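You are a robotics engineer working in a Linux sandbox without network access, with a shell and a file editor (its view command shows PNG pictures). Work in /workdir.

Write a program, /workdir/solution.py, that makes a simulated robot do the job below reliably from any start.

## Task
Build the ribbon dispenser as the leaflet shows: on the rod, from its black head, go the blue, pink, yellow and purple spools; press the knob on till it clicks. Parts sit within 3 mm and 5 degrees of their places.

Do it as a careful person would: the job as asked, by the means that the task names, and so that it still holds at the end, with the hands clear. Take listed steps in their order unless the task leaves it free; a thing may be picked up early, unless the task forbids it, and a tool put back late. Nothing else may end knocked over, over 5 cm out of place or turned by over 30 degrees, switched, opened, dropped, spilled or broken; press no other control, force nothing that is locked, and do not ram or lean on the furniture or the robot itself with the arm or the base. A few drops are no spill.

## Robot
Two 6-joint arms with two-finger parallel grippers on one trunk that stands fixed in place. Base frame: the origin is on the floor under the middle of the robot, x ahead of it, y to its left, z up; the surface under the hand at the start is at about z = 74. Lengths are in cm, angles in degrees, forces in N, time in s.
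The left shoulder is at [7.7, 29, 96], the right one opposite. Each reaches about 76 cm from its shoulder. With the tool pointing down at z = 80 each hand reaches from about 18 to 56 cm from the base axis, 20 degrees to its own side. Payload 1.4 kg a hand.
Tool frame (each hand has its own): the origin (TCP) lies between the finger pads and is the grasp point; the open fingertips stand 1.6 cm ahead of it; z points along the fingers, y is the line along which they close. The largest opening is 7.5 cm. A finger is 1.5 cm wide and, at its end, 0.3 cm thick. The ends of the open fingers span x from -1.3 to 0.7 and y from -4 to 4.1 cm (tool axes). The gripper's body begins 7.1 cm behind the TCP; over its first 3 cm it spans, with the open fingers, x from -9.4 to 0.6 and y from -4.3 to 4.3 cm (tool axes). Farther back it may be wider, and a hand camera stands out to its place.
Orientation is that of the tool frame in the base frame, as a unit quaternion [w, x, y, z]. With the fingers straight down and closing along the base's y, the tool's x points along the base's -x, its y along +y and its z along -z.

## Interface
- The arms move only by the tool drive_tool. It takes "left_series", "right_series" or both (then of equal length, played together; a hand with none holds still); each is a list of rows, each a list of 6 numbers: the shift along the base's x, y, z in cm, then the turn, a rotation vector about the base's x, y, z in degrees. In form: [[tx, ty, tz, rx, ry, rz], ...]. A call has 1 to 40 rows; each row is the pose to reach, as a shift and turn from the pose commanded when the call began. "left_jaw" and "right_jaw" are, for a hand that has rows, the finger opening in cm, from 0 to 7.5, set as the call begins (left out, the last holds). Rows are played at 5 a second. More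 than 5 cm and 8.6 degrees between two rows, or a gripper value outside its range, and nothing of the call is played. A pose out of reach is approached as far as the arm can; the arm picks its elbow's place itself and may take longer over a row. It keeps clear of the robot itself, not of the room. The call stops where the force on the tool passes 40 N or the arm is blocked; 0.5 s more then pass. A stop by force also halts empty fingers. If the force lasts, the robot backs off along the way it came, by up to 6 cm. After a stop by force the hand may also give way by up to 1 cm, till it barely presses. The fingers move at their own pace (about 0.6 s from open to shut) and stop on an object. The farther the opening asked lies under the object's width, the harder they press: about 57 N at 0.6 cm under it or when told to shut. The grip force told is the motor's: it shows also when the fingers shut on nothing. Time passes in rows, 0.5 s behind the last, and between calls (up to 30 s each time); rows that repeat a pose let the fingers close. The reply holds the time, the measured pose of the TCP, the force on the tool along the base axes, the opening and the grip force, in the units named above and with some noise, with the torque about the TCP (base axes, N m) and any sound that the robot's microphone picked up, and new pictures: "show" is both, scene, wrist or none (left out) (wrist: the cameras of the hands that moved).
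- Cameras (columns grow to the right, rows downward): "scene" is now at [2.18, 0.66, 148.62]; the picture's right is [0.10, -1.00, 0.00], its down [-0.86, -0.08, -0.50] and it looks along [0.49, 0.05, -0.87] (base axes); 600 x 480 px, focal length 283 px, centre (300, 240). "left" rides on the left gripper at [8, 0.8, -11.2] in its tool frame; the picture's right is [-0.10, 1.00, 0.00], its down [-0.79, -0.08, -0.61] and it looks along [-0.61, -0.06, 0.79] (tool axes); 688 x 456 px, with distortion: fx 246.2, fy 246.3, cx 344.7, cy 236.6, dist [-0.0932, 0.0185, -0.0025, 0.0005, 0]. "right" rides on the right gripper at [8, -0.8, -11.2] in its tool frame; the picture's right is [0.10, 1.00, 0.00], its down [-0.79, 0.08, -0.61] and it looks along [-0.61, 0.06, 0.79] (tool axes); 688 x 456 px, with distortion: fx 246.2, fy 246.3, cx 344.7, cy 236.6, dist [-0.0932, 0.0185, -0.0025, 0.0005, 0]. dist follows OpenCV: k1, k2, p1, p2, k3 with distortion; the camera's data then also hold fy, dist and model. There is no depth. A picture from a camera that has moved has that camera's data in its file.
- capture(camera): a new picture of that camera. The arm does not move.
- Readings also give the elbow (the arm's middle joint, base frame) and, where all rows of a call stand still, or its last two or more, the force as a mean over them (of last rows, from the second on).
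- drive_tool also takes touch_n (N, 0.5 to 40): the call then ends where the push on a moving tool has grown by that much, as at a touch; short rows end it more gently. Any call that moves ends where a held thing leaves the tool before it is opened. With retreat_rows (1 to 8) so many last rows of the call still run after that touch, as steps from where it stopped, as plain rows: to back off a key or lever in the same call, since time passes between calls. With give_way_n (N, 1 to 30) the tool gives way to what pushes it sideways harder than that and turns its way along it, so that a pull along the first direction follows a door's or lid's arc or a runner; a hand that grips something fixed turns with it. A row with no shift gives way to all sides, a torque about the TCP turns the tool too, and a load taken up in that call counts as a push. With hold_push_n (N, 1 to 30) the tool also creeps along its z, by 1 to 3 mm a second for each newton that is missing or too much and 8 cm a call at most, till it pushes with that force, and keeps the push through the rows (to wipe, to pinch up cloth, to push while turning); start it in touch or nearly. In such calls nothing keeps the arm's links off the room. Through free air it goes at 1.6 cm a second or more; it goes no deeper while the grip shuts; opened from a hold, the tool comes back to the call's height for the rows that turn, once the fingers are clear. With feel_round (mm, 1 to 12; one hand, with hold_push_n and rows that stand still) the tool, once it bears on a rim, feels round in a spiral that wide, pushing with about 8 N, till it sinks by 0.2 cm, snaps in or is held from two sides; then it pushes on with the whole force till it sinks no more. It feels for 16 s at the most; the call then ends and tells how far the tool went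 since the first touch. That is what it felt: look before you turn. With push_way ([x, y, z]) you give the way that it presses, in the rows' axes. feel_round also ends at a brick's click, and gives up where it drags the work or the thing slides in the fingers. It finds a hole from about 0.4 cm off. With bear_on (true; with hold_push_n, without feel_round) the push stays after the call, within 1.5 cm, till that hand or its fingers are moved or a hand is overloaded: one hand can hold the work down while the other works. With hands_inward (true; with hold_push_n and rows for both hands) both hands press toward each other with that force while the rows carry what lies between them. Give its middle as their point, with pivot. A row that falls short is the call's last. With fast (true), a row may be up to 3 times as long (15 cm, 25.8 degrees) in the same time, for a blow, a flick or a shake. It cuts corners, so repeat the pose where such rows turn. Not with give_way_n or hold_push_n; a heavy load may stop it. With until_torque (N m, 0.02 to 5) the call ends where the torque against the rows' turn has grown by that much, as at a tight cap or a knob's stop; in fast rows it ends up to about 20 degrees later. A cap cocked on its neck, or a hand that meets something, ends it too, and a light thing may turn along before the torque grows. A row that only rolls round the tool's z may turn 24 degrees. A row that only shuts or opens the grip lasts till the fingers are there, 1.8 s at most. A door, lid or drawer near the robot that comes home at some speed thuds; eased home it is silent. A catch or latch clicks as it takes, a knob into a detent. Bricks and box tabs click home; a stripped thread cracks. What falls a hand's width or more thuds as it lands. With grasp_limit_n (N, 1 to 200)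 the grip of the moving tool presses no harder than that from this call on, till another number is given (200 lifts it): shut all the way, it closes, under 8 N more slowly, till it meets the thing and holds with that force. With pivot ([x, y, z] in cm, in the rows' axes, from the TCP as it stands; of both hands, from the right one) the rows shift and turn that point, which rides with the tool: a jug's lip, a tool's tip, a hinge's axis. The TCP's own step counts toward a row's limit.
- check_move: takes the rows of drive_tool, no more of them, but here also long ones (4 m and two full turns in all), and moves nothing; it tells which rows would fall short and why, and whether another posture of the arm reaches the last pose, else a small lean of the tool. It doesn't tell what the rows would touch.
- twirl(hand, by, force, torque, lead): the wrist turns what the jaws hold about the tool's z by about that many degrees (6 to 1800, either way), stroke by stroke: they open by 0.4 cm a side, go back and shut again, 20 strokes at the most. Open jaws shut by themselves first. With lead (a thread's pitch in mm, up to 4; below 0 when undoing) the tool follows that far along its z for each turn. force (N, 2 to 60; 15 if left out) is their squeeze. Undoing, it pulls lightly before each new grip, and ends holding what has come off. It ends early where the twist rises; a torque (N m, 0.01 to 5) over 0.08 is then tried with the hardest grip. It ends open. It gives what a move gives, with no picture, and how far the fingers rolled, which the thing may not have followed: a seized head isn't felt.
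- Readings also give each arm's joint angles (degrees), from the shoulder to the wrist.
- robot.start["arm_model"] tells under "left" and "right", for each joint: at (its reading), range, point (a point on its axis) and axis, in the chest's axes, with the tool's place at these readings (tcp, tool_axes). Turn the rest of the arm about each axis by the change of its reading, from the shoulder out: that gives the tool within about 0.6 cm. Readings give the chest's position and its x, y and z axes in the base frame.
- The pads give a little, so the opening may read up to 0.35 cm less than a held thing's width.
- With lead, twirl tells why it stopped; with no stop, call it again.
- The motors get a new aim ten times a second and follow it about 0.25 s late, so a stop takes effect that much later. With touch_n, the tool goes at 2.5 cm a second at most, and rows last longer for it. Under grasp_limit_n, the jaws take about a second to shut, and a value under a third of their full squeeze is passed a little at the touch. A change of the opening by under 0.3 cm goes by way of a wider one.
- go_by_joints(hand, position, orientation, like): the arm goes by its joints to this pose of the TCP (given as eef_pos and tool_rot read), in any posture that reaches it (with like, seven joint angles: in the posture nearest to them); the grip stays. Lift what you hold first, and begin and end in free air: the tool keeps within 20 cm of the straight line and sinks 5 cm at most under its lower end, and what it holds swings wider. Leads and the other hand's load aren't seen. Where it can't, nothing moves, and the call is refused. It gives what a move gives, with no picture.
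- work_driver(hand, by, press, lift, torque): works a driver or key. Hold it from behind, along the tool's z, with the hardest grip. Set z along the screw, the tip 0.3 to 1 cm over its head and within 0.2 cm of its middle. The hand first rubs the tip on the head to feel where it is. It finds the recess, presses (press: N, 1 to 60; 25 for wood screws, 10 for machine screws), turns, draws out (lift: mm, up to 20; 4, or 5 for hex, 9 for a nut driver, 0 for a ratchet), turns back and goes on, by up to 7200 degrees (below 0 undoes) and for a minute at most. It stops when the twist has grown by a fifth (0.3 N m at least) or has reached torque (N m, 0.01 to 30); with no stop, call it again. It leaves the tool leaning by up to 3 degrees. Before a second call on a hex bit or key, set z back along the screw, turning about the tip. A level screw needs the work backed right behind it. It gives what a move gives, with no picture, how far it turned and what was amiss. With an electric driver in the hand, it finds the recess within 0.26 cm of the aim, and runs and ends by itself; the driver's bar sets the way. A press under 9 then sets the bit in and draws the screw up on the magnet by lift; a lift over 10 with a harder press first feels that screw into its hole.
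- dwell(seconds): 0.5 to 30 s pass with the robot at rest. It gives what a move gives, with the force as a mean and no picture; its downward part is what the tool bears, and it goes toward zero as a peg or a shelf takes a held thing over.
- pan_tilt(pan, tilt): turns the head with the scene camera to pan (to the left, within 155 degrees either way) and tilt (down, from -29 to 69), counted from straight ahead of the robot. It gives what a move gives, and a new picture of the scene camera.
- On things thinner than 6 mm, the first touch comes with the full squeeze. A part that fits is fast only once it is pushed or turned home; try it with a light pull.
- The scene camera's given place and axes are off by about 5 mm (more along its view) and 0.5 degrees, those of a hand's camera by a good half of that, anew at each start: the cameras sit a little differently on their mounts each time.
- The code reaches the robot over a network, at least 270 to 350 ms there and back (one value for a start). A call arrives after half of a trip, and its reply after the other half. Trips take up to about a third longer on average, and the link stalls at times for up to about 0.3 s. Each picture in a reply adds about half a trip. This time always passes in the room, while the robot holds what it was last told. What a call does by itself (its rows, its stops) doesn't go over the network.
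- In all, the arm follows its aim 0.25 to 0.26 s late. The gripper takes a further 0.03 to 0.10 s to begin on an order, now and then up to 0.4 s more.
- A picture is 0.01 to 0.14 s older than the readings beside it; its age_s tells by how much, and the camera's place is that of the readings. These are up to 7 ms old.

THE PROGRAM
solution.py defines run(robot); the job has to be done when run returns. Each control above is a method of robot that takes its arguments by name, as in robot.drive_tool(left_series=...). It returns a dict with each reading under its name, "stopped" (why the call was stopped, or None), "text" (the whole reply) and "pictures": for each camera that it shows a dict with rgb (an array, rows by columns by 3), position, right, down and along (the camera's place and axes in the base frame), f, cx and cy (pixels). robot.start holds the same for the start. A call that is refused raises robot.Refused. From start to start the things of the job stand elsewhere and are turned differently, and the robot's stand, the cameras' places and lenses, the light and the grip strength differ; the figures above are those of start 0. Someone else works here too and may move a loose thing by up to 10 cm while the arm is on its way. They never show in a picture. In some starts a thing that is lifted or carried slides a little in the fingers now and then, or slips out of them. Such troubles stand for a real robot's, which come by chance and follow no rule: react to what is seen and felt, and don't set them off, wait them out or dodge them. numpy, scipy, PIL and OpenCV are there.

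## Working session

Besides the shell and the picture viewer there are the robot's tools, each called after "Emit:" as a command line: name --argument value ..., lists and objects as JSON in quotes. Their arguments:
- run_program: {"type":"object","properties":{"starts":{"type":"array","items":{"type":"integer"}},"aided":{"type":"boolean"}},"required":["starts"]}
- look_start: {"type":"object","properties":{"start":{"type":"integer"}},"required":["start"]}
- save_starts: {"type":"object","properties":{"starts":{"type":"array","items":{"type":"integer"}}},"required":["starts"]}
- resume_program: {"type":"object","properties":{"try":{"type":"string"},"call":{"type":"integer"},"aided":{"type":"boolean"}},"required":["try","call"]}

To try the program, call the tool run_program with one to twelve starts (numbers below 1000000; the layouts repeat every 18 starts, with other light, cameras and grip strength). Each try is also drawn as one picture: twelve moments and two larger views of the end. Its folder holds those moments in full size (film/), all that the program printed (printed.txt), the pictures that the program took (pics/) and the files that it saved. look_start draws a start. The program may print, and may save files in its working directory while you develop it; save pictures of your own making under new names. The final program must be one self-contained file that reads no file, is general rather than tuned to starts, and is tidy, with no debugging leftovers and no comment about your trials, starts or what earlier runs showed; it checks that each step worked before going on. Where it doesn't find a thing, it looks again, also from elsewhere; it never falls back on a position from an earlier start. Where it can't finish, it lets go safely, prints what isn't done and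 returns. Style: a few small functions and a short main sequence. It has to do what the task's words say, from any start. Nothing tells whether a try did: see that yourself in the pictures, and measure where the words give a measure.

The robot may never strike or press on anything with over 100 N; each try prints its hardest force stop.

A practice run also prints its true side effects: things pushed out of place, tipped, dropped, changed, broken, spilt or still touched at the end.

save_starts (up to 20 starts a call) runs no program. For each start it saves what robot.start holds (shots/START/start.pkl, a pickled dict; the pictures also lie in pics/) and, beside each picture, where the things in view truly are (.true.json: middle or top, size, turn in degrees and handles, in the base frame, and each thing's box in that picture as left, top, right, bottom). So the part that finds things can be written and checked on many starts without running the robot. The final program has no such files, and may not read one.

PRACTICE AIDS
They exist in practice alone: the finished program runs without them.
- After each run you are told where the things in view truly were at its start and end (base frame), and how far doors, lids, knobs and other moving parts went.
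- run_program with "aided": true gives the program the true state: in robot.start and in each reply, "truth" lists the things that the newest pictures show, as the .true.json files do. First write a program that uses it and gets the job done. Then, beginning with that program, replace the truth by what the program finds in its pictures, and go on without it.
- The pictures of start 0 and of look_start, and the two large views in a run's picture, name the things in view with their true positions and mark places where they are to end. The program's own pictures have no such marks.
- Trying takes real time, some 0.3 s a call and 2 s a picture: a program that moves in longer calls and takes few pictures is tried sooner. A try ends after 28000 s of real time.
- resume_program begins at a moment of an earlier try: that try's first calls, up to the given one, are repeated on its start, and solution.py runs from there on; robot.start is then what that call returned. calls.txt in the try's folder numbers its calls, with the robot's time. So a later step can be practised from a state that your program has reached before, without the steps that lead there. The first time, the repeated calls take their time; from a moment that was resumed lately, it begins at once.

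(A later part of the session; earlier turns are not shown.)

```bash
cd /workdir && cat src/g_find.py src/h_choose.py
```

```text
# ---------------------------------------------------------------- finding things

def plan_view(job, camera, plane, size, cell):
    """The camera's last picture as laid on a plane: the tint and the place of each cell."""
    ticks = [np.arange(-half, half + cell / 2, cell) for half in size]
    places = apply(plane, np.stack([*np.meshgrid(*ticks, indexing="ij"), np.zeros(list(map(len, ticks)))], -1))
    seen = apply(inv(camera.pose), places)
    flat, picture = seen[..., :2] / np.maximum(seen[..., 2:], 0.1), job.pictures[camera]
    tints = np.log(picture.sample(np.clip(flat, -3, 3)) + 2) @ TINT
    return np.where(picture.inside(flat)[..., None], tints, np.nan), places


def tint_of(paint):
    return np.log(PAINT[paint]) @ TINT


def likeness(tints, wanted):
    """How much the tints look like the wanted ones, from 0 to 1; shade and glare count less than hue."""
    off, depth = tints - wanted, norm(wanted[..., 1:], axis=-1)
    paler = (off[..., 1:] * unit(wanted[..., 1:])).sum(-1) ** 2
    other_hue = (off[..., 1:] ** 2).sum(-1) - paler
    return np.nan_to_num(np.exp(-0.5 * ((off[..., 0] / 0.3) ** 2 + paler / (0.08 + 0.4 * depth) ** 2
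                                        + other_hue / (0.08 + 0.2 * depth) ** 2)))


def find_board(job):
    """Looks for a wooden oblong of the board's size with the table round it."""
    for pan, tilt in ((0, 58), (25, 55), (-25, 55), (0, 42)):
        job.overview(pan, tilt)
        guesses = []
        for yaw in range(-45, 46, 3):
            tints, places = plan_view(job, job.camera, shift(45, 0, TABLE + BOARD_THICK) @ turn(z=yaw), (45, 80), 0.5)
            warmth = np.nan_to_num(np.clip(tints[..., 1], -0.25, 0.15)).astype(np.float32)
            inner, outer = (cv2.blur(warmth, (137 + rim, 43 + rim)) for rim in (0, 12))
            score = inner - outer
            guesses.append((score.max(), shift(*places.reshape(-1, 3)[score.argmax()]) @ turn(z=yaw)))
        job.scene.put(job.board, job.floor, max(guesses, key=lambda g: g[0])[1], ((1.5, 1.5, 0), (0, 0, 3)))
        job.scene.fit(job.camera, job.pictures[job.camera], [job.board, job.camera])
        if job.board.match > 0.4:
            return
        job.lose(job.board)
    raise Trouble("the board was not found")


def base_guesses(job, camera):
    """Places on the board with two dark slots, as far apart as the base's."""
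    slots = np.zeros((2, 27, 81), np.float32)
    for slot, column in zip(slots, (9, 71)):
        slot[:, column - 8:column + 9], slot[:, column - 2:column + 3] = 1 / 12, -1 / 5
    guesses = []
    for yaw in range(-88, 90, 4):
        tints, places = plan_view(job, camera, job.board.pose @ shift(z=BASE_TOP) @ turn(z=yaw), (32, 32), 0.2)
        light = np.nan_to_num(tints[..., 0], nan=3).astype(np.float32)
        score = np.minimum(*(cv2.filter2D(light, -1, slot) for slot in slots))
        score *= cv2.blur(likeness(tints, tint_of("beech")), (85, 43)) ** 2
        guesses.append((score.max(), pose_of(places.reshape(-1, 3)[score.argmax()] - BASE_TOP * Z,
                                             (job.board.pose @ turn(z=yaw))[:3, :3].T)))
    return [max(guesses[first:first + 5], key=lambda g: g[0])[1] for first in range(0, len(guesses), 5)]


def rested(job, part, pose):
    """The pose raised or lowered till the part rests on what is under it."""
    points = apply(pose, part.skin)
    above = points.mean(0) + 1000 * Z
    far = cast([job.around, job.board, job.base], above, points - above)[0]
    return shift(z=((far - 1) * (points[:, 2] - above[2])).max(initial=-5)) @ pose


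class Search:
    """A search for one part among the colours, on and round the board, that the other things do not explain."""

    def __init__(self, job, camera, part):
        self.job, self.part, self.eye = job, part, camera.place
        tints, places = plan_view(job, camera, job.board.pose @ shift(-6, 0, 1), (23, 46), 0.25)
        self.rays = (places - self.eye).reshape(-1, 3)
        self.depth, expected = cast([f for f in job.scene.frames if f is not part], self.eye, self.rays)
        off = (tints.reshape(-1, 3) - expected)[norm(expected - tint_of("board"), axis=1) < 0.05]
        self.tints = tints.reshape(-1, 3) - np.nanmedian(np.vstack([off, np.zeros(3)]), 0)
        self.explained = likeness(self.tints, np.where(np.isnan(expected), tint_of("table"), expected))
        paints = {part.shape[0].paint} | ({"white"} if part in job.spools else set())
        own, rival = (np.max([likeness(self.tints, tint_of(paint)) for paint in group], 0)
                      for group in (paints, PAINT.keys() - paints - {"pit", "slot", "steel"}))
        mask = (own > np.maximum(rival, self.explained + 0.05)) & (self.depth > 0.8)
        for colour in set(COLOURS) - paints:
            self.explained = np.maximum(self.explained, likeness(self.tints, tint_of(colour)))
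        mask = cv2.morphologyEx(mask.reshape(places.shape[:2]).astype(np.uint8), cv2.MORPH_OPEN, np.ones((3, 3)))
        count, labels = cv2.connectedComponents(cv2.morphologyEx(mask, cv2.MORPH_CLOSE, np.ones((5, 5))))
        cells = np.prod(np.sort(np.ptp(part.shape[0].skin, axis=0))[1:]) * 18
        self.patches = sorted((np.flatnonzero(labels == k) for k in range(1, count)),
                              key=lambda patch: abs(np.log(len(patch) / cells)))[:5]

    def guesses(self):
        """The odds, pose and patch of each way the part may lie: in the board's holders or where its colour shows."""
        job, part = self.job, self.part
        if part in job.uprights:
            taken = [other.place for other in job.uprights if other is not part]
            holders = [job.board.pose @ shift(HOLDER_X, y, 0.2) for y in HOLDER_YS]
            yield from ((2, pose, []) for pose in holders if norm(taken - pose[:3, 3]) > 2)
        if part is job.rod:
            yield 2, job.board.pose @ shift(*ROD_REST) @ turn(90), []
        middle = part.shape[0].skin.mean(0)
        for patch, rest in itertools.product(self.patches, part.rests):
            ray = np.r_[cv2.minAreaRect(self.rays[patch, :2].astype(np.float32))[0], self.rays[0, 2]]
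            x, y, _ = apply(inv(job.board.pose), self.eye + ray)
            odds = (1 if rest is part.rests[0] else 0.7) * (1 if -19 < x < 10 and abs(y) < 37 else 0.4)
            alike = len(part.twins) > 4 and abs(rest[2, 2]) > 0.9
            for move in [shift(x, y) for x in (-1, 0, 1) for y in (-1, 0, 1)] if alike else spins(10):
                pose = rested(job, part, shift(*self.eye + ray) @ move @ rest @ shift(*-middle))
                along = (apply(pose, middle)[2] - self.eye[2]) / ray[2] - 1
                yield odds, shift(*ray[:2] * along) @ pose, patch

    def fill(self, odds, pose, patch):
        """The odds, times the share of the patch and of the part's outline in which the colours suit the pose."""
        self.job.scene.put(self.part, self.job.board, pose, RESTING, shift(*apply(pose, self.part.skin.mean(0))))
        near = np.flatnonzero(norm(np.cross(unit(self.rays), pose[:3, 3] - self.eye), axis=1)
                              < norm(self.part.skin, axis=1).max())
        depth, expected = cast([self.part], self.eye, self.rays[near])
        own, covered = likeness(self.tints[near], expected), depth < self.depth[near]
        shares = (own / (own + self.explained[near] + 0.02))[covered]
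        return odds * shares.sum() / (len(np.union1d(near[covered], patch)) + 20)


def spot(job, camera, part):
    """Looks for the part in the camera's last picture, and tells whether it is there."""
    scene, picture, before, found = job.scene, job.pictures[camera], (part.parent, part.pose), []
    if part is job.base:
        for pose in base_guesses(job, camera):
            scene.put(part, job.board, pose, RESTING)
            found.append((scene.seek(part, camera, picture) - 0.25, part.pose))
    else:
        search = Search(job, camera, part)
        for odds, pose, patch in sorted(search.guesses(), key=lambda guess: -search.fill(*guess))[:8]:
            search.fill(odds, pose, patch)
            match = scene.seek(part, camera, picture)
            found.append((search.fill(odds, part.pose, patch) * (match - 0.15), part.pose))
    score, pose = max(found, key=lambda f: f[0], default=(0, None))
    part.score = score  # DEV
    parent, pose = (job.board, pose) if score > 0.12 else before
    scene.put(part, parent, pose, RESTING, shift(*apply(pose, part.skin.mean(0))))
    return score > 0.12


def find(job, thing):
    """Looks for a lost thing with the scene camera, and then from near by with the hands' cameras."""
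    job.overview()
    job.scene.fit(job.camera, job.pictures[job.camera], [job.camera])
    views = [(thing.place, 0)] if spot(job, job.camera, thing) else []
    views += [(apply(job.board.pose, (x, y, 0)), yaw) for x, yaw in ((0, 0), (-10, 40)) for y in (-20, 20, -3, 3)]
    for place, yaw in views:
        arm = job.left if place[1] > job.board.place[1] else job.right
        job.other(arm).park()
        watch(job, arm, [place], -yaw * arm.sign, 55, 25)
        job.look(arm)
        if spot(job, arm.camera, thing):
            job.scene.fit(arm.camera, job.pictures[arm.camera])
            return
    if job.is_lost(thing):
        raise Trouble(f"the {thing.name} was not found")


def survey(job):
    """Finds the board and all that lies on it, and lets each hand see how its readings are off."""
    find_board(job)
    for thing in [job.base, *job.parts]:
        spot(job, job.camera, thing)
    job.scene.fit(job.camera, job.pictures[job.camera])
    for arm in job.arms:
        for y, yaw in ((8, 50), (18, 0)):
            watch(job, arm, [apply(job.board.pose, (0, y * arm.sign, 0))], -yaw * arm.sign, 50, 29)
            job.look(arm)
        for thing in [job.base, *job.parts]:
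            if job.is_lost(thing) or (thing.shown > 40 and (thing.place - job.board.place)[1] * arm.sign > 0):
                spot(job, arm.camera, thing)
        job.scene.fit(arm.camera, job.pictures[arm.camera])
        arm.park()
# ---------------------------------------------------------------- choosing poses

Hold = collections.namedtuple("Hold", "cost pose arm grip")


def drawn_up(pose, far):
    """The tool drawn upward as far as that goes without moving along the line on which the fingers close."""
    return shift(*far * unit(Z - pose[2, 1] * pose[:3, 1])) @ pose


def best_pose(job, arm, options, widths, way, ignore=(), extra=lambda pose: 0):
    """Of the (cost, pose) options, the best for which the arm has reach and room all the way; None if there is none."""
    reached = []
    for cost, pose in options:
        margin = arm.reach(pose) if pose[2, 2] < -0.3 else -1
        if margin > 0.5:
            margin = min(margin, arm.reach(way(pose)[-1]) + 2)
            reached += [(cost + 3 * np.exp(-margin / 4), pose)] * int(margin > 0.5)
    best = None
    for cost, pose in sorted(reached, key=lambda option: option[0]):
        if best and cost >= best[0]:
            break
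        room = job.room(arm, pose, widths[0], ignore)
        if room > 0.3 and not (best and cost + 6 * np.exp(-1.5 * room) >= best[0]):
            room = min(job.room(arm, stop, width, ignore) for stop in [pose, *way(pose)] for width in widths)
            cost += 6 * np.exp(-1.5 * room) + extra(pose)
            if room > 0.3 and (not best or cost < best[0]):
                best = cost, pose
    return best


def hidden(job, arm, pose, places, ignore=()):
    """The share of the places that the hand's camera would not see from that pose of the tool."""
    eye = (pose @ arm.camera.local)[:3, 3]
    others = [frame for frame in job.scene.frames if not any(frame.rides_on(f) for f in (arm.tool, *ignore))]
    return np.mean(cast(others, eye, np.array(places) - eye)[0] < 0.97)


def watch(job, arm, places, yaw, dip, distance):
    """Takes the hand's camera to where it sees the places, about from that way and that far."""
    def drawback(pose):
        return 2 * np.exp(-job.room(arm, pose, 0, slack=1.0)) + 4 * hidden(job, arm, pose, places)

    options = []
    for turned, dipped, farther, (below, aside) in itertools.product(
            range(-45, 46, 15), (-12, 0, 12, 24), (0, 3, 6, 10, 16), ((14, 0), (26, 0), (8, 28), (8, -28))):
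        view = turn(z=yaw + turned) @ turn(y=90 + dip + dipped) @ turn(z=90)
        camera = shift(*np.mean(places, 0)) @ view @ shift(z=-distance - farther) @ turn(-below) @ turn(y=aside)
        options.append((abs(turned) / 30 + abs(dipped) / 25 + farther / 6 + abs(aside) / 60 + abs(below - 14) / 40,
                        camera @ inv(arm.camera.local)))
    best = best_pose(job, arm, options, [0.6], lambda pose: [shift(z=-1) @ pose], extra=drawback)
    if not best:
        raise Trouble(f"the {arm.side} hand has no place to look from")
    arm.travel(best[1], jaw=0.6)


def holds(job, part, pose, only=None, ignore=(), aside=np.zeros(3), letting_go=False):
    """The best way for each hand and grip to hold the part at that pose, coming down that far aside of it."""
    def way(tool):
        return [drawn_up(tool, 2), *(shift(*aside * share) @ tool for share in (0.2, 0.5, 1) if aside.any()),
                shift(*aside) @ drawn_up(tool, 5)]

    found, ignore, middle = {}, (part, job.right.tool, job.left.tool, *ignore), [apply(pose, part.skin.mean(0))]
    for arm, number in only or itertools.product(job.arms, range(len(part.grips))):
        grip = part.grips[number]
        tools = [pose @ twin @ (grip.let_go if letting_go else np.eye(4)) @ grip.tool for twin in part.twins]
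        options = [(grip.cost + 2 * abs(tool[2, 1]), tool) for tool in tools if abs(tool[2, 1]) < (0.2 if only else 0.8)]
        best = best_pose(job, arm, options, (grip.width - 0.3, grip.width + 1.6), way, ignore,
                         lambda tool: 0.7 * hidden(job, arm, tool, middle, ignore))
        if best:
            found[arm, number] = Hold(*best, arm, grip)
    return found


def stopover(job, part, starts, ends):
    """Where to lay the part down for a new grip: the holds to pick it, to lay it down and to take it again."""
    best, others = (np.inf,), [thing for thing in [job.board, job.base, *job.parts] if thing is not part]
    places = sorted((apply(job.board.pose, (x, y, 0)) for x in (-6.5, -3.5, 0.5, 4) for y in range(-30, 31, 3)),
                    key=lambda place: norm(place - part.place) + norm(place - job.base.place) / 2)
    tried, least = 0, sum(min((hold.cost for hold in found.values()), default=0) for found in (starts, ends))
    for place, rest, yaw in itertools.product(places, part.rests, spins(30)):
        pose = rested(job, part, shift(*place) @ yaw @ rest @ shift(*-part.skin.mean(0)))
        points = apply(pose, part.skin)
        level = np.c_[points[:, :2], np.full(len(points), place[2] + 1.1)]
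        if ((np.abs(apply(inv(job.board.pose), level)) > (10, 33.5, 2)).any()
                or min(gap(thing, thing.pose, level, pose, 1.0) for thing in others) < 0):
            continue
        firsts = holds(job, part, pose, starts, letting_go=True)
        seconds = firsts and holds(job, part, pose, ends)
        for (a, down), (b, up) in itertools.product(firsts.items(), seconds.items()):
            cost = starts[a].cost + down.cost + up.cost + ends[b].cost + 6 * (not same_pinch(down, up))
            best = min(best, (cost, starts[a], down, up, ends[b]), key=lambda way: way[0])
        tried += bool(seconds)
        if best[0] < least + 1 + tried / 5:
            break
    if len(best) == 1:
        raise Trouble(f"there is no way to grip the {part.name}")
    return best[1:]


def same_pinch(a, b):
    """Whether one hold turns into the other by a swing about the line on which the fingers close."""
    return a.arm is b.arm and angle(a.pose[:3, 1], b.pose[:3, 1]) < 25
```

```bash
cd /workdir && cat src/i_handle.py src/j_steps.py; cat dev/dbg.py dev/lg dev/cmp.py dev/zoom.py dev/mont.py; cat /tmp/p.py
```

```text
# ---------------------------------------------------------------- handling parts

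def nearest(part, goal):
    """Of the poses in which the part looks as it does at the goal, the one that takes the least turn."""
    now = part.pose
    pose = max((goal @ twin for twin in part.twins), key=lambda twin: np.sum(twin[:3, :3] * now[:3, :3]))
    return pose @ turn(z=swing(pose[:3, 0], now[:3, 0], pose[:3, 2])) if len(part.twins) > 4 else pose


def miss(part, goal):
    """The shift and turn that would take the part to the goal."""
    return between(part.pose, nearest(part, goal))


def is_at(part, goal, length, degrees):
    off = miss(part, goal)
    return norm(off[:3]) < length and norm(off[3:]) < degrees


def close_on(job, part, hold, rises):
    """Brings the open fingers round the part, looking on the way, and shuts them."""
    arm, planned = hold.arm, part.pose
    for rise in (*rises, None):
        job.look(arm, part)
        off = between(planned, part.pose)
        if part.shown > 35 and part.match < 0.25:
            job.lose(part)
        if norm(off[:3]) > 1.0 or norm(off[3:]) > 14 or job.is_lost(part):
            raise Trouble(f"the {part.name} is no longer where it was")
        goal = drawn_up(part.pose @ inv(planned) @ hold.pose, rise or 0)
        if norm(goal[:3, 3] - arm.tool.place) > 0.12:
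            arm.move(goal, 0.7, exact=not rise)
    arm.grip(0)
    if abs(arm.width - hold.grip.width + 0.2) > 0.55:
        arm.grip(hold.grip.width + 1.6)
        raise Trouble(f"the fingers missed the {part.name}")
    centred = shift(*arm.tool.pose[:3, 1] * ((arm.tool.place - goal[:3, 3]) @ arm.tool.pose[:3, 1]))
    job.scene.put(part, arm.tool, centred @ part.pose, ((0.15, 0.08, 0.15), (0.7, 3, 0.7)), arm.tool.pose)
    arm.held, part.pinched = part, arm.width


def pick(job, part, hold):
    job.other(hold.arm).park()
    hold.arm.travel(drawn_up(hold.pose, 5), jaw=hold.grip.width + 1.6)
    close_on(job, part, hold, [0])


def carry(job, arm, goal):
    """Takes the held part to a pose of the tool, and sees how it sits in the fingers there."""
    arm.travel(goal)
    job.scene.loosen(arm.held, ((0.25, 0.02, 0.25), (0.2, 5, 0.2)), arm.tool.pose)
    job.look(arm, arm.held)


def guide(arm, frame, local, **manner):
    """Moves the held part straight to a pose in that frame."""
    arm.move(nearest(arm.held, frame.pose @ local) @ inv(arm.held.local), 0.5, **manner)


def align(job, arm, frame, local, length, degrees, eyes=None):
    """Moves the held part to a pose in that frame, again and again till the hands' cameras show it there."""
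    part = arm.held
    for _ in range(4):
        guide(arm, frame, local, exact=True)
        job.scene.loosen(part, ((0.05, 0.02, 0.05), (0.2, 1, 0.2)), arm.tool.pose)
        for eye in eyes or [arm]:
            job.look(eye, *([part] if eye is arm else [arm.tool, part]))
        if is_at(part, frame.pose @ local, length, degrees):
            break


def release(arm, parent):
    """Opens the fingers a little, and leaves the part on what is under it."""
    arm.let_go(parent)
    arm.grip(arm.width + 1.3)


def withdraw(arm):
    arm.move(drawn_up(arm.tool.pose, 5), 0.6)


def regrip(job, part, first, down, up):
    """Picks the part up, lays it down in another way and takes it again."""
    lying, arm = down.pose @ inv(down.grip.tool), down.arm
    pick(job, part, first)
    carry(job, arm, shift(z=2) @ down.pose)
    align(job, arm, job.floor, shift(z=0.5) @ lying, 0.4, 4)
    guide(arm, job.floor, lying, exact=True, free=False)
    release(arm, job.board)
    job.scene.put(part, job.board, lying @ inv(down.grip.let_go), (0.3, 4))
    if same_pinch(down, up):
        arm.move(up.pose, 1.2)
        close_on(job, part, up, [])
    else:
        withdraw(arm)
        pick(job, part, up)


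def fetch(job, part, home, rise, aside=0.0):
    """Takes the part to that far above and to the left of its home in the base, and tells which hand holds it."""
    for thing in (job.base, part):
        if job.is_lost(thing):
            find(job, thing)
    planned, seated = job.base.pose, [spool for spool in job.spools if spool.parent is job.base]
    starts = holds(job, part, part.pose)
    ends = holds(job, part, planned @ home, ignore=seated, aside=aside * planned[:3, 1])
    if not (starts and ends):
        raise Trouble(f"no hand has room for the {part.name}")
    both = min(starts.keys() & ends.keys(), key=lambda key: starts[key].cost + ends[key].cost, default=None)
    if both:
        pick(job, part, starts[both])
        end = ends[both]
    else:
        *way, end = stopover(job, part, starts, ends)
        regrip(job, part, *way)
    carry(job, end.arm, job.base.pose @ shift(0, aside, rise) @ inv(planned) @ end.pose)
    return end.arm
# ---------------------------------------------------------------- the leaflet's steps

def set_upright(job, part, home):
    arm = fetch(job, part, home, 3.5)
    helper = job.other(arm)
    foot = apply(job.base.pose @ home, [(x, -0.6 * arm.sign, 2.5) for x in (-2.5, 0, 2.5)])
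    watch(job, helper, foot, 60 * arm.sign, 35, 20)
    job.look(helper, part)
    align(job, arm, job.base, shift(z=2.5) @ home, 0.15, 1.0, [arm, helper])
    align(job, arm, job.base, shift(z=1.65) @ home, 0.1, 0.7, [arm, helper])
    arm.play([arm.aim] * 3, hold_push_n=8, feel_round=2, push_way=[0, 0, -1])
    job.look(helper, arm.tool, part)
    print("miss", miss(part, job.base.pose @ home))
    release(arm, job.base)
    withdraw(arm)
    job.scene.put(part, job.base, job.base.pose @ home, ((0.04, 0.04, 0.02), (1.5, 0.3, 0.6)))
    job.look(helper, part)
    print("miss", miss(part, job.base.pose @ home))


def unsettle(job, share=1.0):
    """Allows for a touch: the base slides, the uprights lean in their slots, and the spools slide in the cradle."""
    job.scene.loosen(job.base, (np.array([0.15, 0.3, 0]) * share, (0, 0, share)))
    for part in job.parts:
        if part.parent is job.base and part in job.uprights:
            job.scene.loosen(part, ((0.02, 0, 0.01), (2.5, 0.1, 0.3)), part.pose @ shift(z=0.7))
        elif part.parent is job.base:
            job.scene.loosen(part, ((0.01, 0.2, 0.01), 0.3), moved(job.base.pose, np.r_[part.place - job.base.place, 0, 0, 0]))


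def set_spool(job, part, home):
    """Lowers a spool into the free end of the cradle and slides it left, where it pushes the blue one along."""
    y, seated = min(home[1, 3], SPOOL_YS[1]), [spool for spool in job.spools if spool.parent is job.base]
    home, beside = shift(y=y - home[1, 3]) @ home, min((spool.local[1, 3] for spool in seated), default=SLOT_Y)
    aside = np.clip(beside - SPOOL_WIDE - 0.7, -4.25, y) - y
    above = max(aside, -3.6 - y)
    arm = fetch(job, part, home, 7.8, above)
    align(job, arm, job.base, shift(y=above, z=5.8) @ home, 0.3, 2)
    if above > aside:
        align(job, arm, job.base, shift(y=aside, z=5.5) @ home, 0.15, 1.5)
    align(job, arm, job.base, shift(y=aside, z=0.45) @ home, 0.3, 2)
    guide(arm, job.base, shift(z=0.15) @ home, exact=True, free=False)
    release(arm, job.base)
    withdraw(arm)
    for pusher, pushed in itertools.pairwise([part, *seated[::-1]]):
        pushed.local = shift(y=max(pusher.local[1, 3] + SPOOL_WIDE - pushed.local[1, 3], 0)) @ pushed.local
    unsettle(job, 0.3)
    job.look(arm, part)
    print("miss", miss(part, job.base.pose @ home))


def mouth(job, upright):
    """Where the rod enters an upright; z runs along the line through both holes."""
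    right, left = sorted((apply(part.pose, HOLE_Z * Z) for part in job.uprights), key=lambda hole: hole[1])
    way = unit(right - left)
    return pose_of(apply(upright.pose, HOLE_Z * Z) - 0.5 * way, [np.cross(Z, way), Z, way])


def feed(job, arm, upright, depth, sway=0.0):
    """Moves the rod's tip to that depth in an upright's hole, and tells where in the hole it is then seen."""
    goal = mouth(job, upright) @ shift(z=depth - ROD_END)
    goal = goal @ shift(z=min((inv(job.base.pose) @ goal)[1, 3] - HEAD_Y, 0))
    goal = nearest(job.rod, goal) @ inv(job.rod.local)
    if sway:
        arm.wriggle(goal, sway)
    arm.move(goal, 0.4, exact=True, free=False)
    unsettle(job)
    for eye in (job.other(arm), arm):
        job.look(eye, job.base, *job.uprights)
    tip = apply(inv(mouth(job, upright)) @ job.rod.pose, ROD_END * Z)
    print("feed", depth, tip, miss(job.rod, mouth(job, upright))[3:], job.base.local[:3, 3])
    return tip


def thread(job, arm, upright):
    """Takes the rod's thin tip, and then the step behind it, through an upright."""
    tip = -Z
    for attempt in range(6):
        if tip[2] < 0.35:
            for _ in range(3):
                if norm(feed(job, arm, upright, -0.5)[:2]) < 0.13:
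                    break
            tip = feed(job, arm, upright, 0.8, 1.8 * (attempt > 0))
        else:
            tip = feed(job, arm, upright, 2.2, 1.6)
        if tip[2] > ROD_END - ROD_STEP + 0.35:
            return
    raise Trouble("the rod does not go through an upright")


def set_rod(job, part, home):
    arm = fetch(job, part, shift(y=0.5) @ home, 0, ROD_END + 1)
    helper, yaw = job.other(arm), rotvec(job.base.pose)[2]
    right, left = sorted(job.uprights, key=lambda upright: upright.local[1, 3])
    for dip in (22, 70):
        watch(job, helper, apply(job.base.pose, [(-2.6, SLOT_Y, AXIS_Z), (-0.5, 10, 5.7), (-0.5, 14, 5.7)]), yaw, dip, 21)
        job.look(helper, part)
    thread(job, arm, left)
    watch(job, helper, apply(job.base.pose, [(0, -7.2, AXIS_Z), (-2.7, -4, AXIS_Z)]), yaw + 50, 25, 21)
    job.look(helper)
    thread(job, arm, right)
    feed(job, arm, right, 3)
"""dev hooks: logging, overlays, checkpoints"""
import lib,time,copy
from lib import *
import builtins
Grip.__new__.__defaults__=(None,)*2
def log_to_file():
    f=open('log.txt','a',buffering=1);real=builtins.print
    def pr(*a,**k):real(*a,**{**k,'file':f})
    lib.print=pr;globals()['print']=pr
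    return pr
ST={'n':0,'t':0,'cpu':time.process_time()}
_call=Job.call
def call(self,control,**a):
    r=_call(self,control,**a);ST['n']+=1;ST['t']=r.get('time',ST['t'])
    if r.get('truth'):ST['truth']=r['truth']
    if r.get('pictures'):ST['pic']=r['pictures']
    extra=[l for l in r['text'].splitlines() if not l.startswith(('left','right','time','chest','head','pictures','truth'))]
    if extra and control!='capture':print(f"  [{ST['n']}]",control,str(extra)[:260])
    return r
Job.call=call
def snap(job,name):
    r,job.robot=job.robot,None;p,job.pictures=job.pictures,{}
    pickle.dump((job,ST['n']),open(name,'wb'));job.robot=r;job.pictures=p
def lite(job):
    return [(job.scene.frames.index(f.parent) if f.parent else None,f.local.copy()) for f in job.scene.frames],job.scene.spread.astype('float32')
def save(job,cam,data,tag):
    im=overlay(job.scene.frames,cam,data,flip=tag!='scene')
    cv2.imwrite(f"o{ST['n']:04d}_{tag}.jpg",im[...,::-1],[cv2.IMWRITE_JPEG_QUALITY,88,cv2.IMWRITE_JPEG_SAMPLING_FACTOR,cv2.IMWRITE_JPEG_SAMPLING_FACTOR_444])
_look=Job.look
def look(self,arm,*u):
    before=arm.tool.pose;st=lite(self)
    try:_look(self,arm,*u)
    finally:
        save(self,arm.camera,ST['pic'][arm.side],arm.side)
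        pickle.dump((st,lite(self)[0],arm.side,[self.scene.frames.index(f) for f in u],ST['pic'][arm.side],ST.get('truth')),open(f"l{ST['n']:04d}.pkl",'wb'))
        print(f"  [{ST['n']}] look {arm.side[0]}",between(before,arm.tool.pose),' '.join(f'{f.name[:4]} {f.shown:.0f}/{f.match:.2f}' for f in [self.board,self.base,*u]))
Job.look=look
def rel(job,f,ref=None):
    T=inv((ref or job.base).pose)@f.pose;return np.r_[T[:3,3],rotvec(T)]
def resume(robot,path):
    job,ST['n']=pickle.load(open(path,'rb'));job.robot=robot
    new=Job(Fake(pickle.load(open('/workdir/shots/0/start.pkl','rb'))))
    for f,g in zip(job.scene.frames,new.scene.frames):
        f.twins,f.rests,f.grips=g.twins,g.rests,g.grips
        if 'hand' not in f.name:f.shape,f.skin=g.shape,g.skin
        for k,v in g.__dict__.items():f.__dict__.setdefault(k,v)
    for a,b in ((job,new),(job.left,new.left),(job.right,new.right)):
        for k,v in b.__dict__.items():a.__dict__.setdefault(k,v)
    return job
class Fake:
    def __init__(s,start):s.start=start
    def pan_tilt(s,**k):return s.start
def nominal(job,s=0):
    B=job.board.pose
    P=[shift(3.5,0,0),shift(3.5,16.5,.2),shift(3.5,22.5,.2),shift(4.5,-25,1.3),shift(-4,-16,1.3),shift(4.5,-16,1.3),shift(-4,-25,1.3),shift(-5.8,29.5,2)@turn(90),shift(-6,-10,.9),shift(-6,2,.6)]
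    if s%18==3:P[8]=shift(-15.4,5,.3)
    if s%18==13:P[9]=shift(-15.2,12.6,0)@turn(z=-4)
    return P
def load_look(run,n,job=None,after=True):
    job=job or pickle.load(open(f'/workdir/runs/{run}/survey.pkl','rb'))[0]
    st,aft,side,u,pic,truth=pickle.load(open(f'/workdir/runs/{run}/l{n:04d}.pkl','rb'))
    for f,(p,l) in zip(job.scene.frames,aft if after else st[0]):f.parent,f.local=(None if p is None else job.scene.frames[p]),l
    job.scene.spread=st[1].astype(float);arm=job.left if side=='left' else job.right
    job.pictures[arm.camera]=Picture(pic)
    return job,arm,pic,[job.scene.frames[k] for k in u],truth

_overview=Job.overview
def overview(self,*a,**k):
    _overview(self,*a,**k)
    if not isinstance(self.robot,Fake):pickle.dump(ST['pic']['scene'],open(f"s{ST['n']:04d}.pkl",'wb'))
Job.overview=overview

_play=Arm.play
def play(self,commands,jaw=None,**o):
    try:return _play(self,commands,jaw,**o)
    finally:print(f"  [{ST['n']}] {self.side[0]} {sys._getframe(1).f_code.co_name} {len(commands)} t{ST['t']:.0f} lag",between(commands[-1],self.reading.pose),'w%.2f'%self.width,self.force.round(0))
Arm.play=play
def traced(name,after=None):
    f=getattr(lib,name)
    def g(*a,**k):
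        print(name,*[getattr(x,'name',getattr(x,'side','')) for x in a]);r=f(*a,**k)
        if after:after(r,*a)
        return r
    setattr(lib,name,g);globals()[name]=g
for _n in ('pick','regrip','find','set_upright','set_spool','watch'):traced(_n)
traced('spot',lambda r,job,cam,f:print('   ',r,'%.2f'%f.score,rel(job,f,job.board)))
_is_at=lib.is_at
def is_at(part,goal,l,d):
    print('      miss',part.name[:6],miss(part,goal));return _is_at(part,goal,l,d)
lib.is_at=is_at
_fu=Job.follow_up
def fu(self,cam,f):
    p=f.pose;m=f.match;_fu(self,cam,f);print('  FOLLOW',f.name,'%.0f %.2f %.2f'%(f.shown,m,f.match),between(p,f.pose))
Job.follow_up=fu
#!/bin/bash
# lg RUN [from] [to]: compact log
f=/workdir/runs/$1/log.txt
sed -n "${2:-1},${3:-\$}p" $f | sed -E 's/\[ +/[/g; s/ +\]/]/g; s/([^0-9])0\.([0-9])/\1.\2/g; s/-0\.([] ])/0\1/g; s/([0-9])\.([] ])/\1\2/g' | tr -s ' '
import sys; sys.path.insert(0,'/workdir/dev')
from dbg import *
# cmp.py RUN from to names...
job=resume(None,'/workdir/runs/008_start0/survey.pkl')
run=sys.argv[1];names=sys.argv[4:]
MID={'base':(0,0,1.5),'board':(0,0,.9),'upright':(0,0,5.2),'rod':(0,0,6.35)}
for f in sorted(glob.glob(f'/workdir/runs/{run}/l0*.pkl')):
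    n=int(f[-8:-4])
    if not int(sys.argv[2])<=n<=int(sys.argv[3]):continue
    job,arm,pic,u,truth=load_look(run,n,job)
    out=[]
    for nm in names:
        for fr in [f for f in job.scene.frames if f.name.startswith(nm)]:
            e=apply(fr.pose,MID.get(fr.name,(0,0,0)))
            ts=[np.array(t['centre']) for t in truth or [] if nm in t['name']]
            t=min(ts,key=lambda t:norm(t-e)) if ts else None
            out.append(f"{nm[:3]} {(e-job.base.place*(nm!='base')).round(2)}"+(f" err{(e-t).round(2)}" if t is not None else ''))
    print(n,arm.side[0],' | '.join(out).replace('  ',' ').replace('  ',' ').replace('[ ','[').replace(' ]',']'))
import sys; sys.path.insert(0,'/workdir/dev')
from dbg import *
# zoom.py RUN half_px n:frameindex:x,y,z ...   (frame: b=base r=rod k=knob h=handle)
job=resume(None,'/workdir/runs/008_start0/survey.pkl');ims=[];H=int(sys.argv[2]);k=max(1,240//H)
for a in sys.argv[3:]:
    n,f,p=a.split(':');job,arm,pic,u,truth=load_look(sys.argv[1],int(n),job)
    fr={'b':job.base,'r':job.rod,'k':job.knob,'h':job.handle,'B':job.board,'t':arm.tool}[f]
    P=Picture(pic);s=apply(inv(arm.camera.pose)@fr.pose,np.array(eval(p),float));c=P.pixels(s[:2]/s[2]).round().astype(int)
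    c=np.clip(c,H,np.array(pic['rgb'].shape[1::-1])-H)
    im=pic['rgb'][c[1]-H:c[1]+H,c[0]-H:c[0]+H];im=cv2.resize((255*(im/255.)**.55).astype('uint8'),None,fx=k,fy=k,interpolation=cv2.INTER_CUBIC)
    e=Edges(job.scene.frames,arm.camera,P).measure(5);o,t=e.nearest(np.zeros(len(e.flat)),.8)
    for q,tt in zip(P.pixels(e.flat),t):
        u,v=np.round((q-c+H+.5)*k-.5).astype(int)
        if u>0 and v>0:im[v:v+2,u:u+2]=(0,255,0) if tt>.3 else (255,0,255)
    ims.append(im[::-1,::-1,::-1])
while len(ims)%3 and len(ims)>3:ims.append(ims[0]*0)
cv2.imwrite('/workdir/v.png',np.vstack([np.hstack(ims[i:i+3]) for i in range(0,len(ims),3)]))
import sys
from PIL import Image, ImageDraw
def mont(files,out='/workdir/v.png',cols=3,scale=1,flip=False):
    ims=[Image.open(f).convert('RGB') if isinstance(f,str) else Image.fromarray(f) for f in files]
    w=int(max(i.width for i in ims)*scale);h=int(max(i.height for i in ims)*scale)
    cols=min(cols,len(ims))
    W=Image.new('RGB',(w*cols,h*((len(ims)+cols-1)//cols)))
    for k,i in enumerate(ims):
        if flip:i=i.rotate(180)
        i=i.resize((int(i.width*scale),int(i.height*scale)),Image.LANCZOS)
        if isinstance(files[k],str): ImageDraw.Draw(i).text((3,3),files[k].split('/')[-1],fill=(255,255,0))
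        W.paste(i,((k%cols)*w,(k//cols)*h))
    W.save(out)
if __name__=='__main__':
    mont(sys.argv[3:],cols=int(sys.argv[1]),scale=float(sys.argv[2]))
import sys; sys.path.insert(0,'/workdir/dev')
from dbg import *
LAY={0:(45,0),1:(55,-10),2:(50,-10),3:(50,0),4:(45,5),5:(55,5),6:(40,5),7:(50,10),8:(45,-5),9:(50,5),10:(40,10),13:(40,10),17:(45,10)}
def mk(s):
    job=Job(Fake(pickle.load(open(f'/workdir/shots/{s}/start.pkl','rb'))))
    job.scene.put(job.board,job.floor,shift(LAY[s][0]-3.5,LAY[s][1],74.6),(0,0))
    for f,p in zip([job.base]+job.parts,nominal(job,s)):job.scene.put(f,job.board,job.board.pose@p,(.1,1))
    for a in job.arms:a.reading.local=shift(26,43*a.sign,96)@DOWN
    return job
def d(h):return f'{h.arm.side[0]} {h.cost:.1f} z{h.pose[:3,2].round(1)}'.replace('0.','.').replace('  ',' ')
G=[shift(0,-6.1,.7),shift(0,6.1,.7)]+[shift(0,y,5.12)@turn(90) for y in (1.45,1.45,-1.25,-4.05)]+[shift(0,6.6,5.2)@turn(90),shift(0,-7.7,5.2)@turn(90),shift(0,0,10.3)]
A=[0,0,0,-3.2,-.5,.2,15,-3,0]
if __name__=='__main__':
  for s in map(int,sys.argv[1:]):
    job=mk(s);print('--',s)
    for f,g,a in zip(job.parts,G,A):
        t=time.time();g=job.base.pose@g
        st,en=holds(job,f,f.pose),holds(job,f,g,ignore=[s for s in job.spools if s.parent is job.base],aside=a*Y)
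        both=sorted((st[k].cost+en[k].cost,k[1],d(st[k]),d(en[k])) for k in st if k in en)
        if both:r=both[0][1:]
        elif not st or not en:r=('NONE',len(st),len(en))
        else:
            try:w=stopover(job,f,st,en);r=[d(h) for h in w]+[str(apply(inv(job.board.pose),w[1].pose[:3,3]).round(0)),same_pinch(w[1],w[2])]
            except Trouble:r=['NO STOP']
        print(f.name[:6],*r,'%.0fs'%(time.time()-t))
        job.scene.put(f,job.base,g,(0,0))
        if 'pink' in f.name:job.scene.put(job.spools[0],job.base,shift(y=2.6)@g,(0,0))
```

View /workdir/start0/pics/000_scene.png

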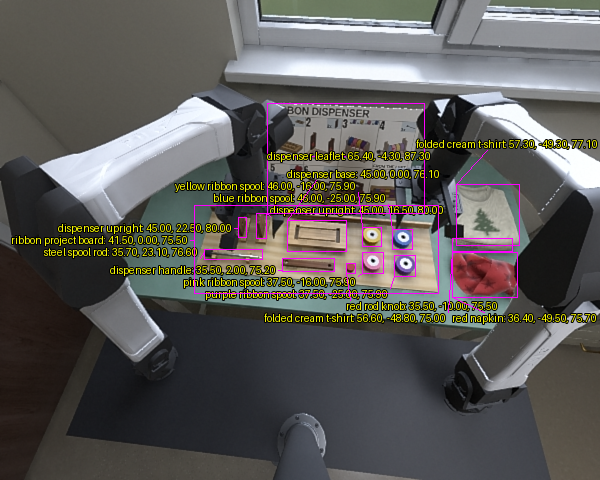

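```bash
cd /workdir && cat dev/lib.py | head -40; dev/lg 017_start0; ls runs/017_start0
```

```text
import glob,os,sys,pickle
os.environ.setdefault('OPENBLAS_NUM_THREADS','1')
sys.path.insert(0,'/workdir/dev')
for _f in sorted(glob.glob('/workdir/src/[a-z]_*.py')):
    exec(compile(open(_f).read(),_f,'exec'))
from mont import mont
np.set_printoptions(precision=2,suppress=True,linewidth=200)
def overlay(frames,camera,data,k=2,flip=True,gamma=.7):
    pic=Picture(data);e=Edges(frames,camera,pic).measure(5)
    im=cv2.resize((255*(data['rgb']/255.)**gamma).astype('uint8'),None,fx=k,fy=k,interpolation=cv2.INTER_CUBIC)
    o,t=e.nearest(np.zeros(len(e.flat)),.8)
    for p,tt in zip(pic.pixels(e.flat),t):
        u,v=np.round((p+.5)*k-.5).astype(int);im[v:v+1+(k>1),u:u+1+(k>1)]=(0,255,0) if tt>.3 else (255,0,255)
    return np.ascontiguousarray(im[::-1,::-1]) if flip else im
def readpose(d,h):
    T=shift(*d[h+'_eef_pos']);T[:3,:3]=Rotation.from_quat(d[h+'_tool_rot'],scalar_first=True).as_matrix();return T
def campose(c):
    T=shift(*c['position']);T[:3,:3]=Rotation.from_matrix(np.array([c['right'],c['down'],c['along']]).T).as_matrix();return T
pick rod 
 [219] r drive 40 t669 lag [.15 -.02 -.1 -.58 .02 .07] w6.35 [1 0 0]
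 [220] l drive 27 t676 lag [-.22 .04 .01 .02 .44 .08] w4.00 [0 0 1]
 [221] look l [-.21 .21 0 .43 -.43 -.06] boar 226/.69 base 28/.70 rod 62/.59
 [222] l drive 17 t681 lag [.05 -.04 -.1 .03 .07 -.27] w4.00 [0 0 0]
 [223] look l [-.13 -.09 -.03 -.08 -.01 -.06] boar 160/.67 base 0/.30 rod 25/.58
 [224] l drive 10 t685 lag [-.18 -.01 -.07 -.09 .18 .17] w4.00 [0 -1 0]
 [225] l grip 2 t686 lag [-.06 .03 -.01 .04 .13 -.03] w2.29 [-1 0 0]
 [226] l drive 25 t692 lag [.03 .27 .06 .71 -.07 -.17] w2.29 [-1 0 0]
 [227] look l [.06 .04 .11 .03 .39 -.26] boar 161/.67 base 18/.76 rod 19/.85
watch right 
 [229] r drive 50 t706 lag [-.02 -.02 .09 -.07 .46 .12] w.63 [0 0 0]
 [230] look r [-.26 .17 -.12 -.34 -1 -.12] boar 208/.73 base 196/.50 rod 153/.49
watch right 
calls.txt
film
film.png
l0221.pkl
l0223.pkl
l0227.pkl
l0230.pkl
log.txt
o0221_left.jpg
o0223_left.jpg
o0227_left.jpg
o0230_right.jpg
pics
printed.txt
solution.py
```

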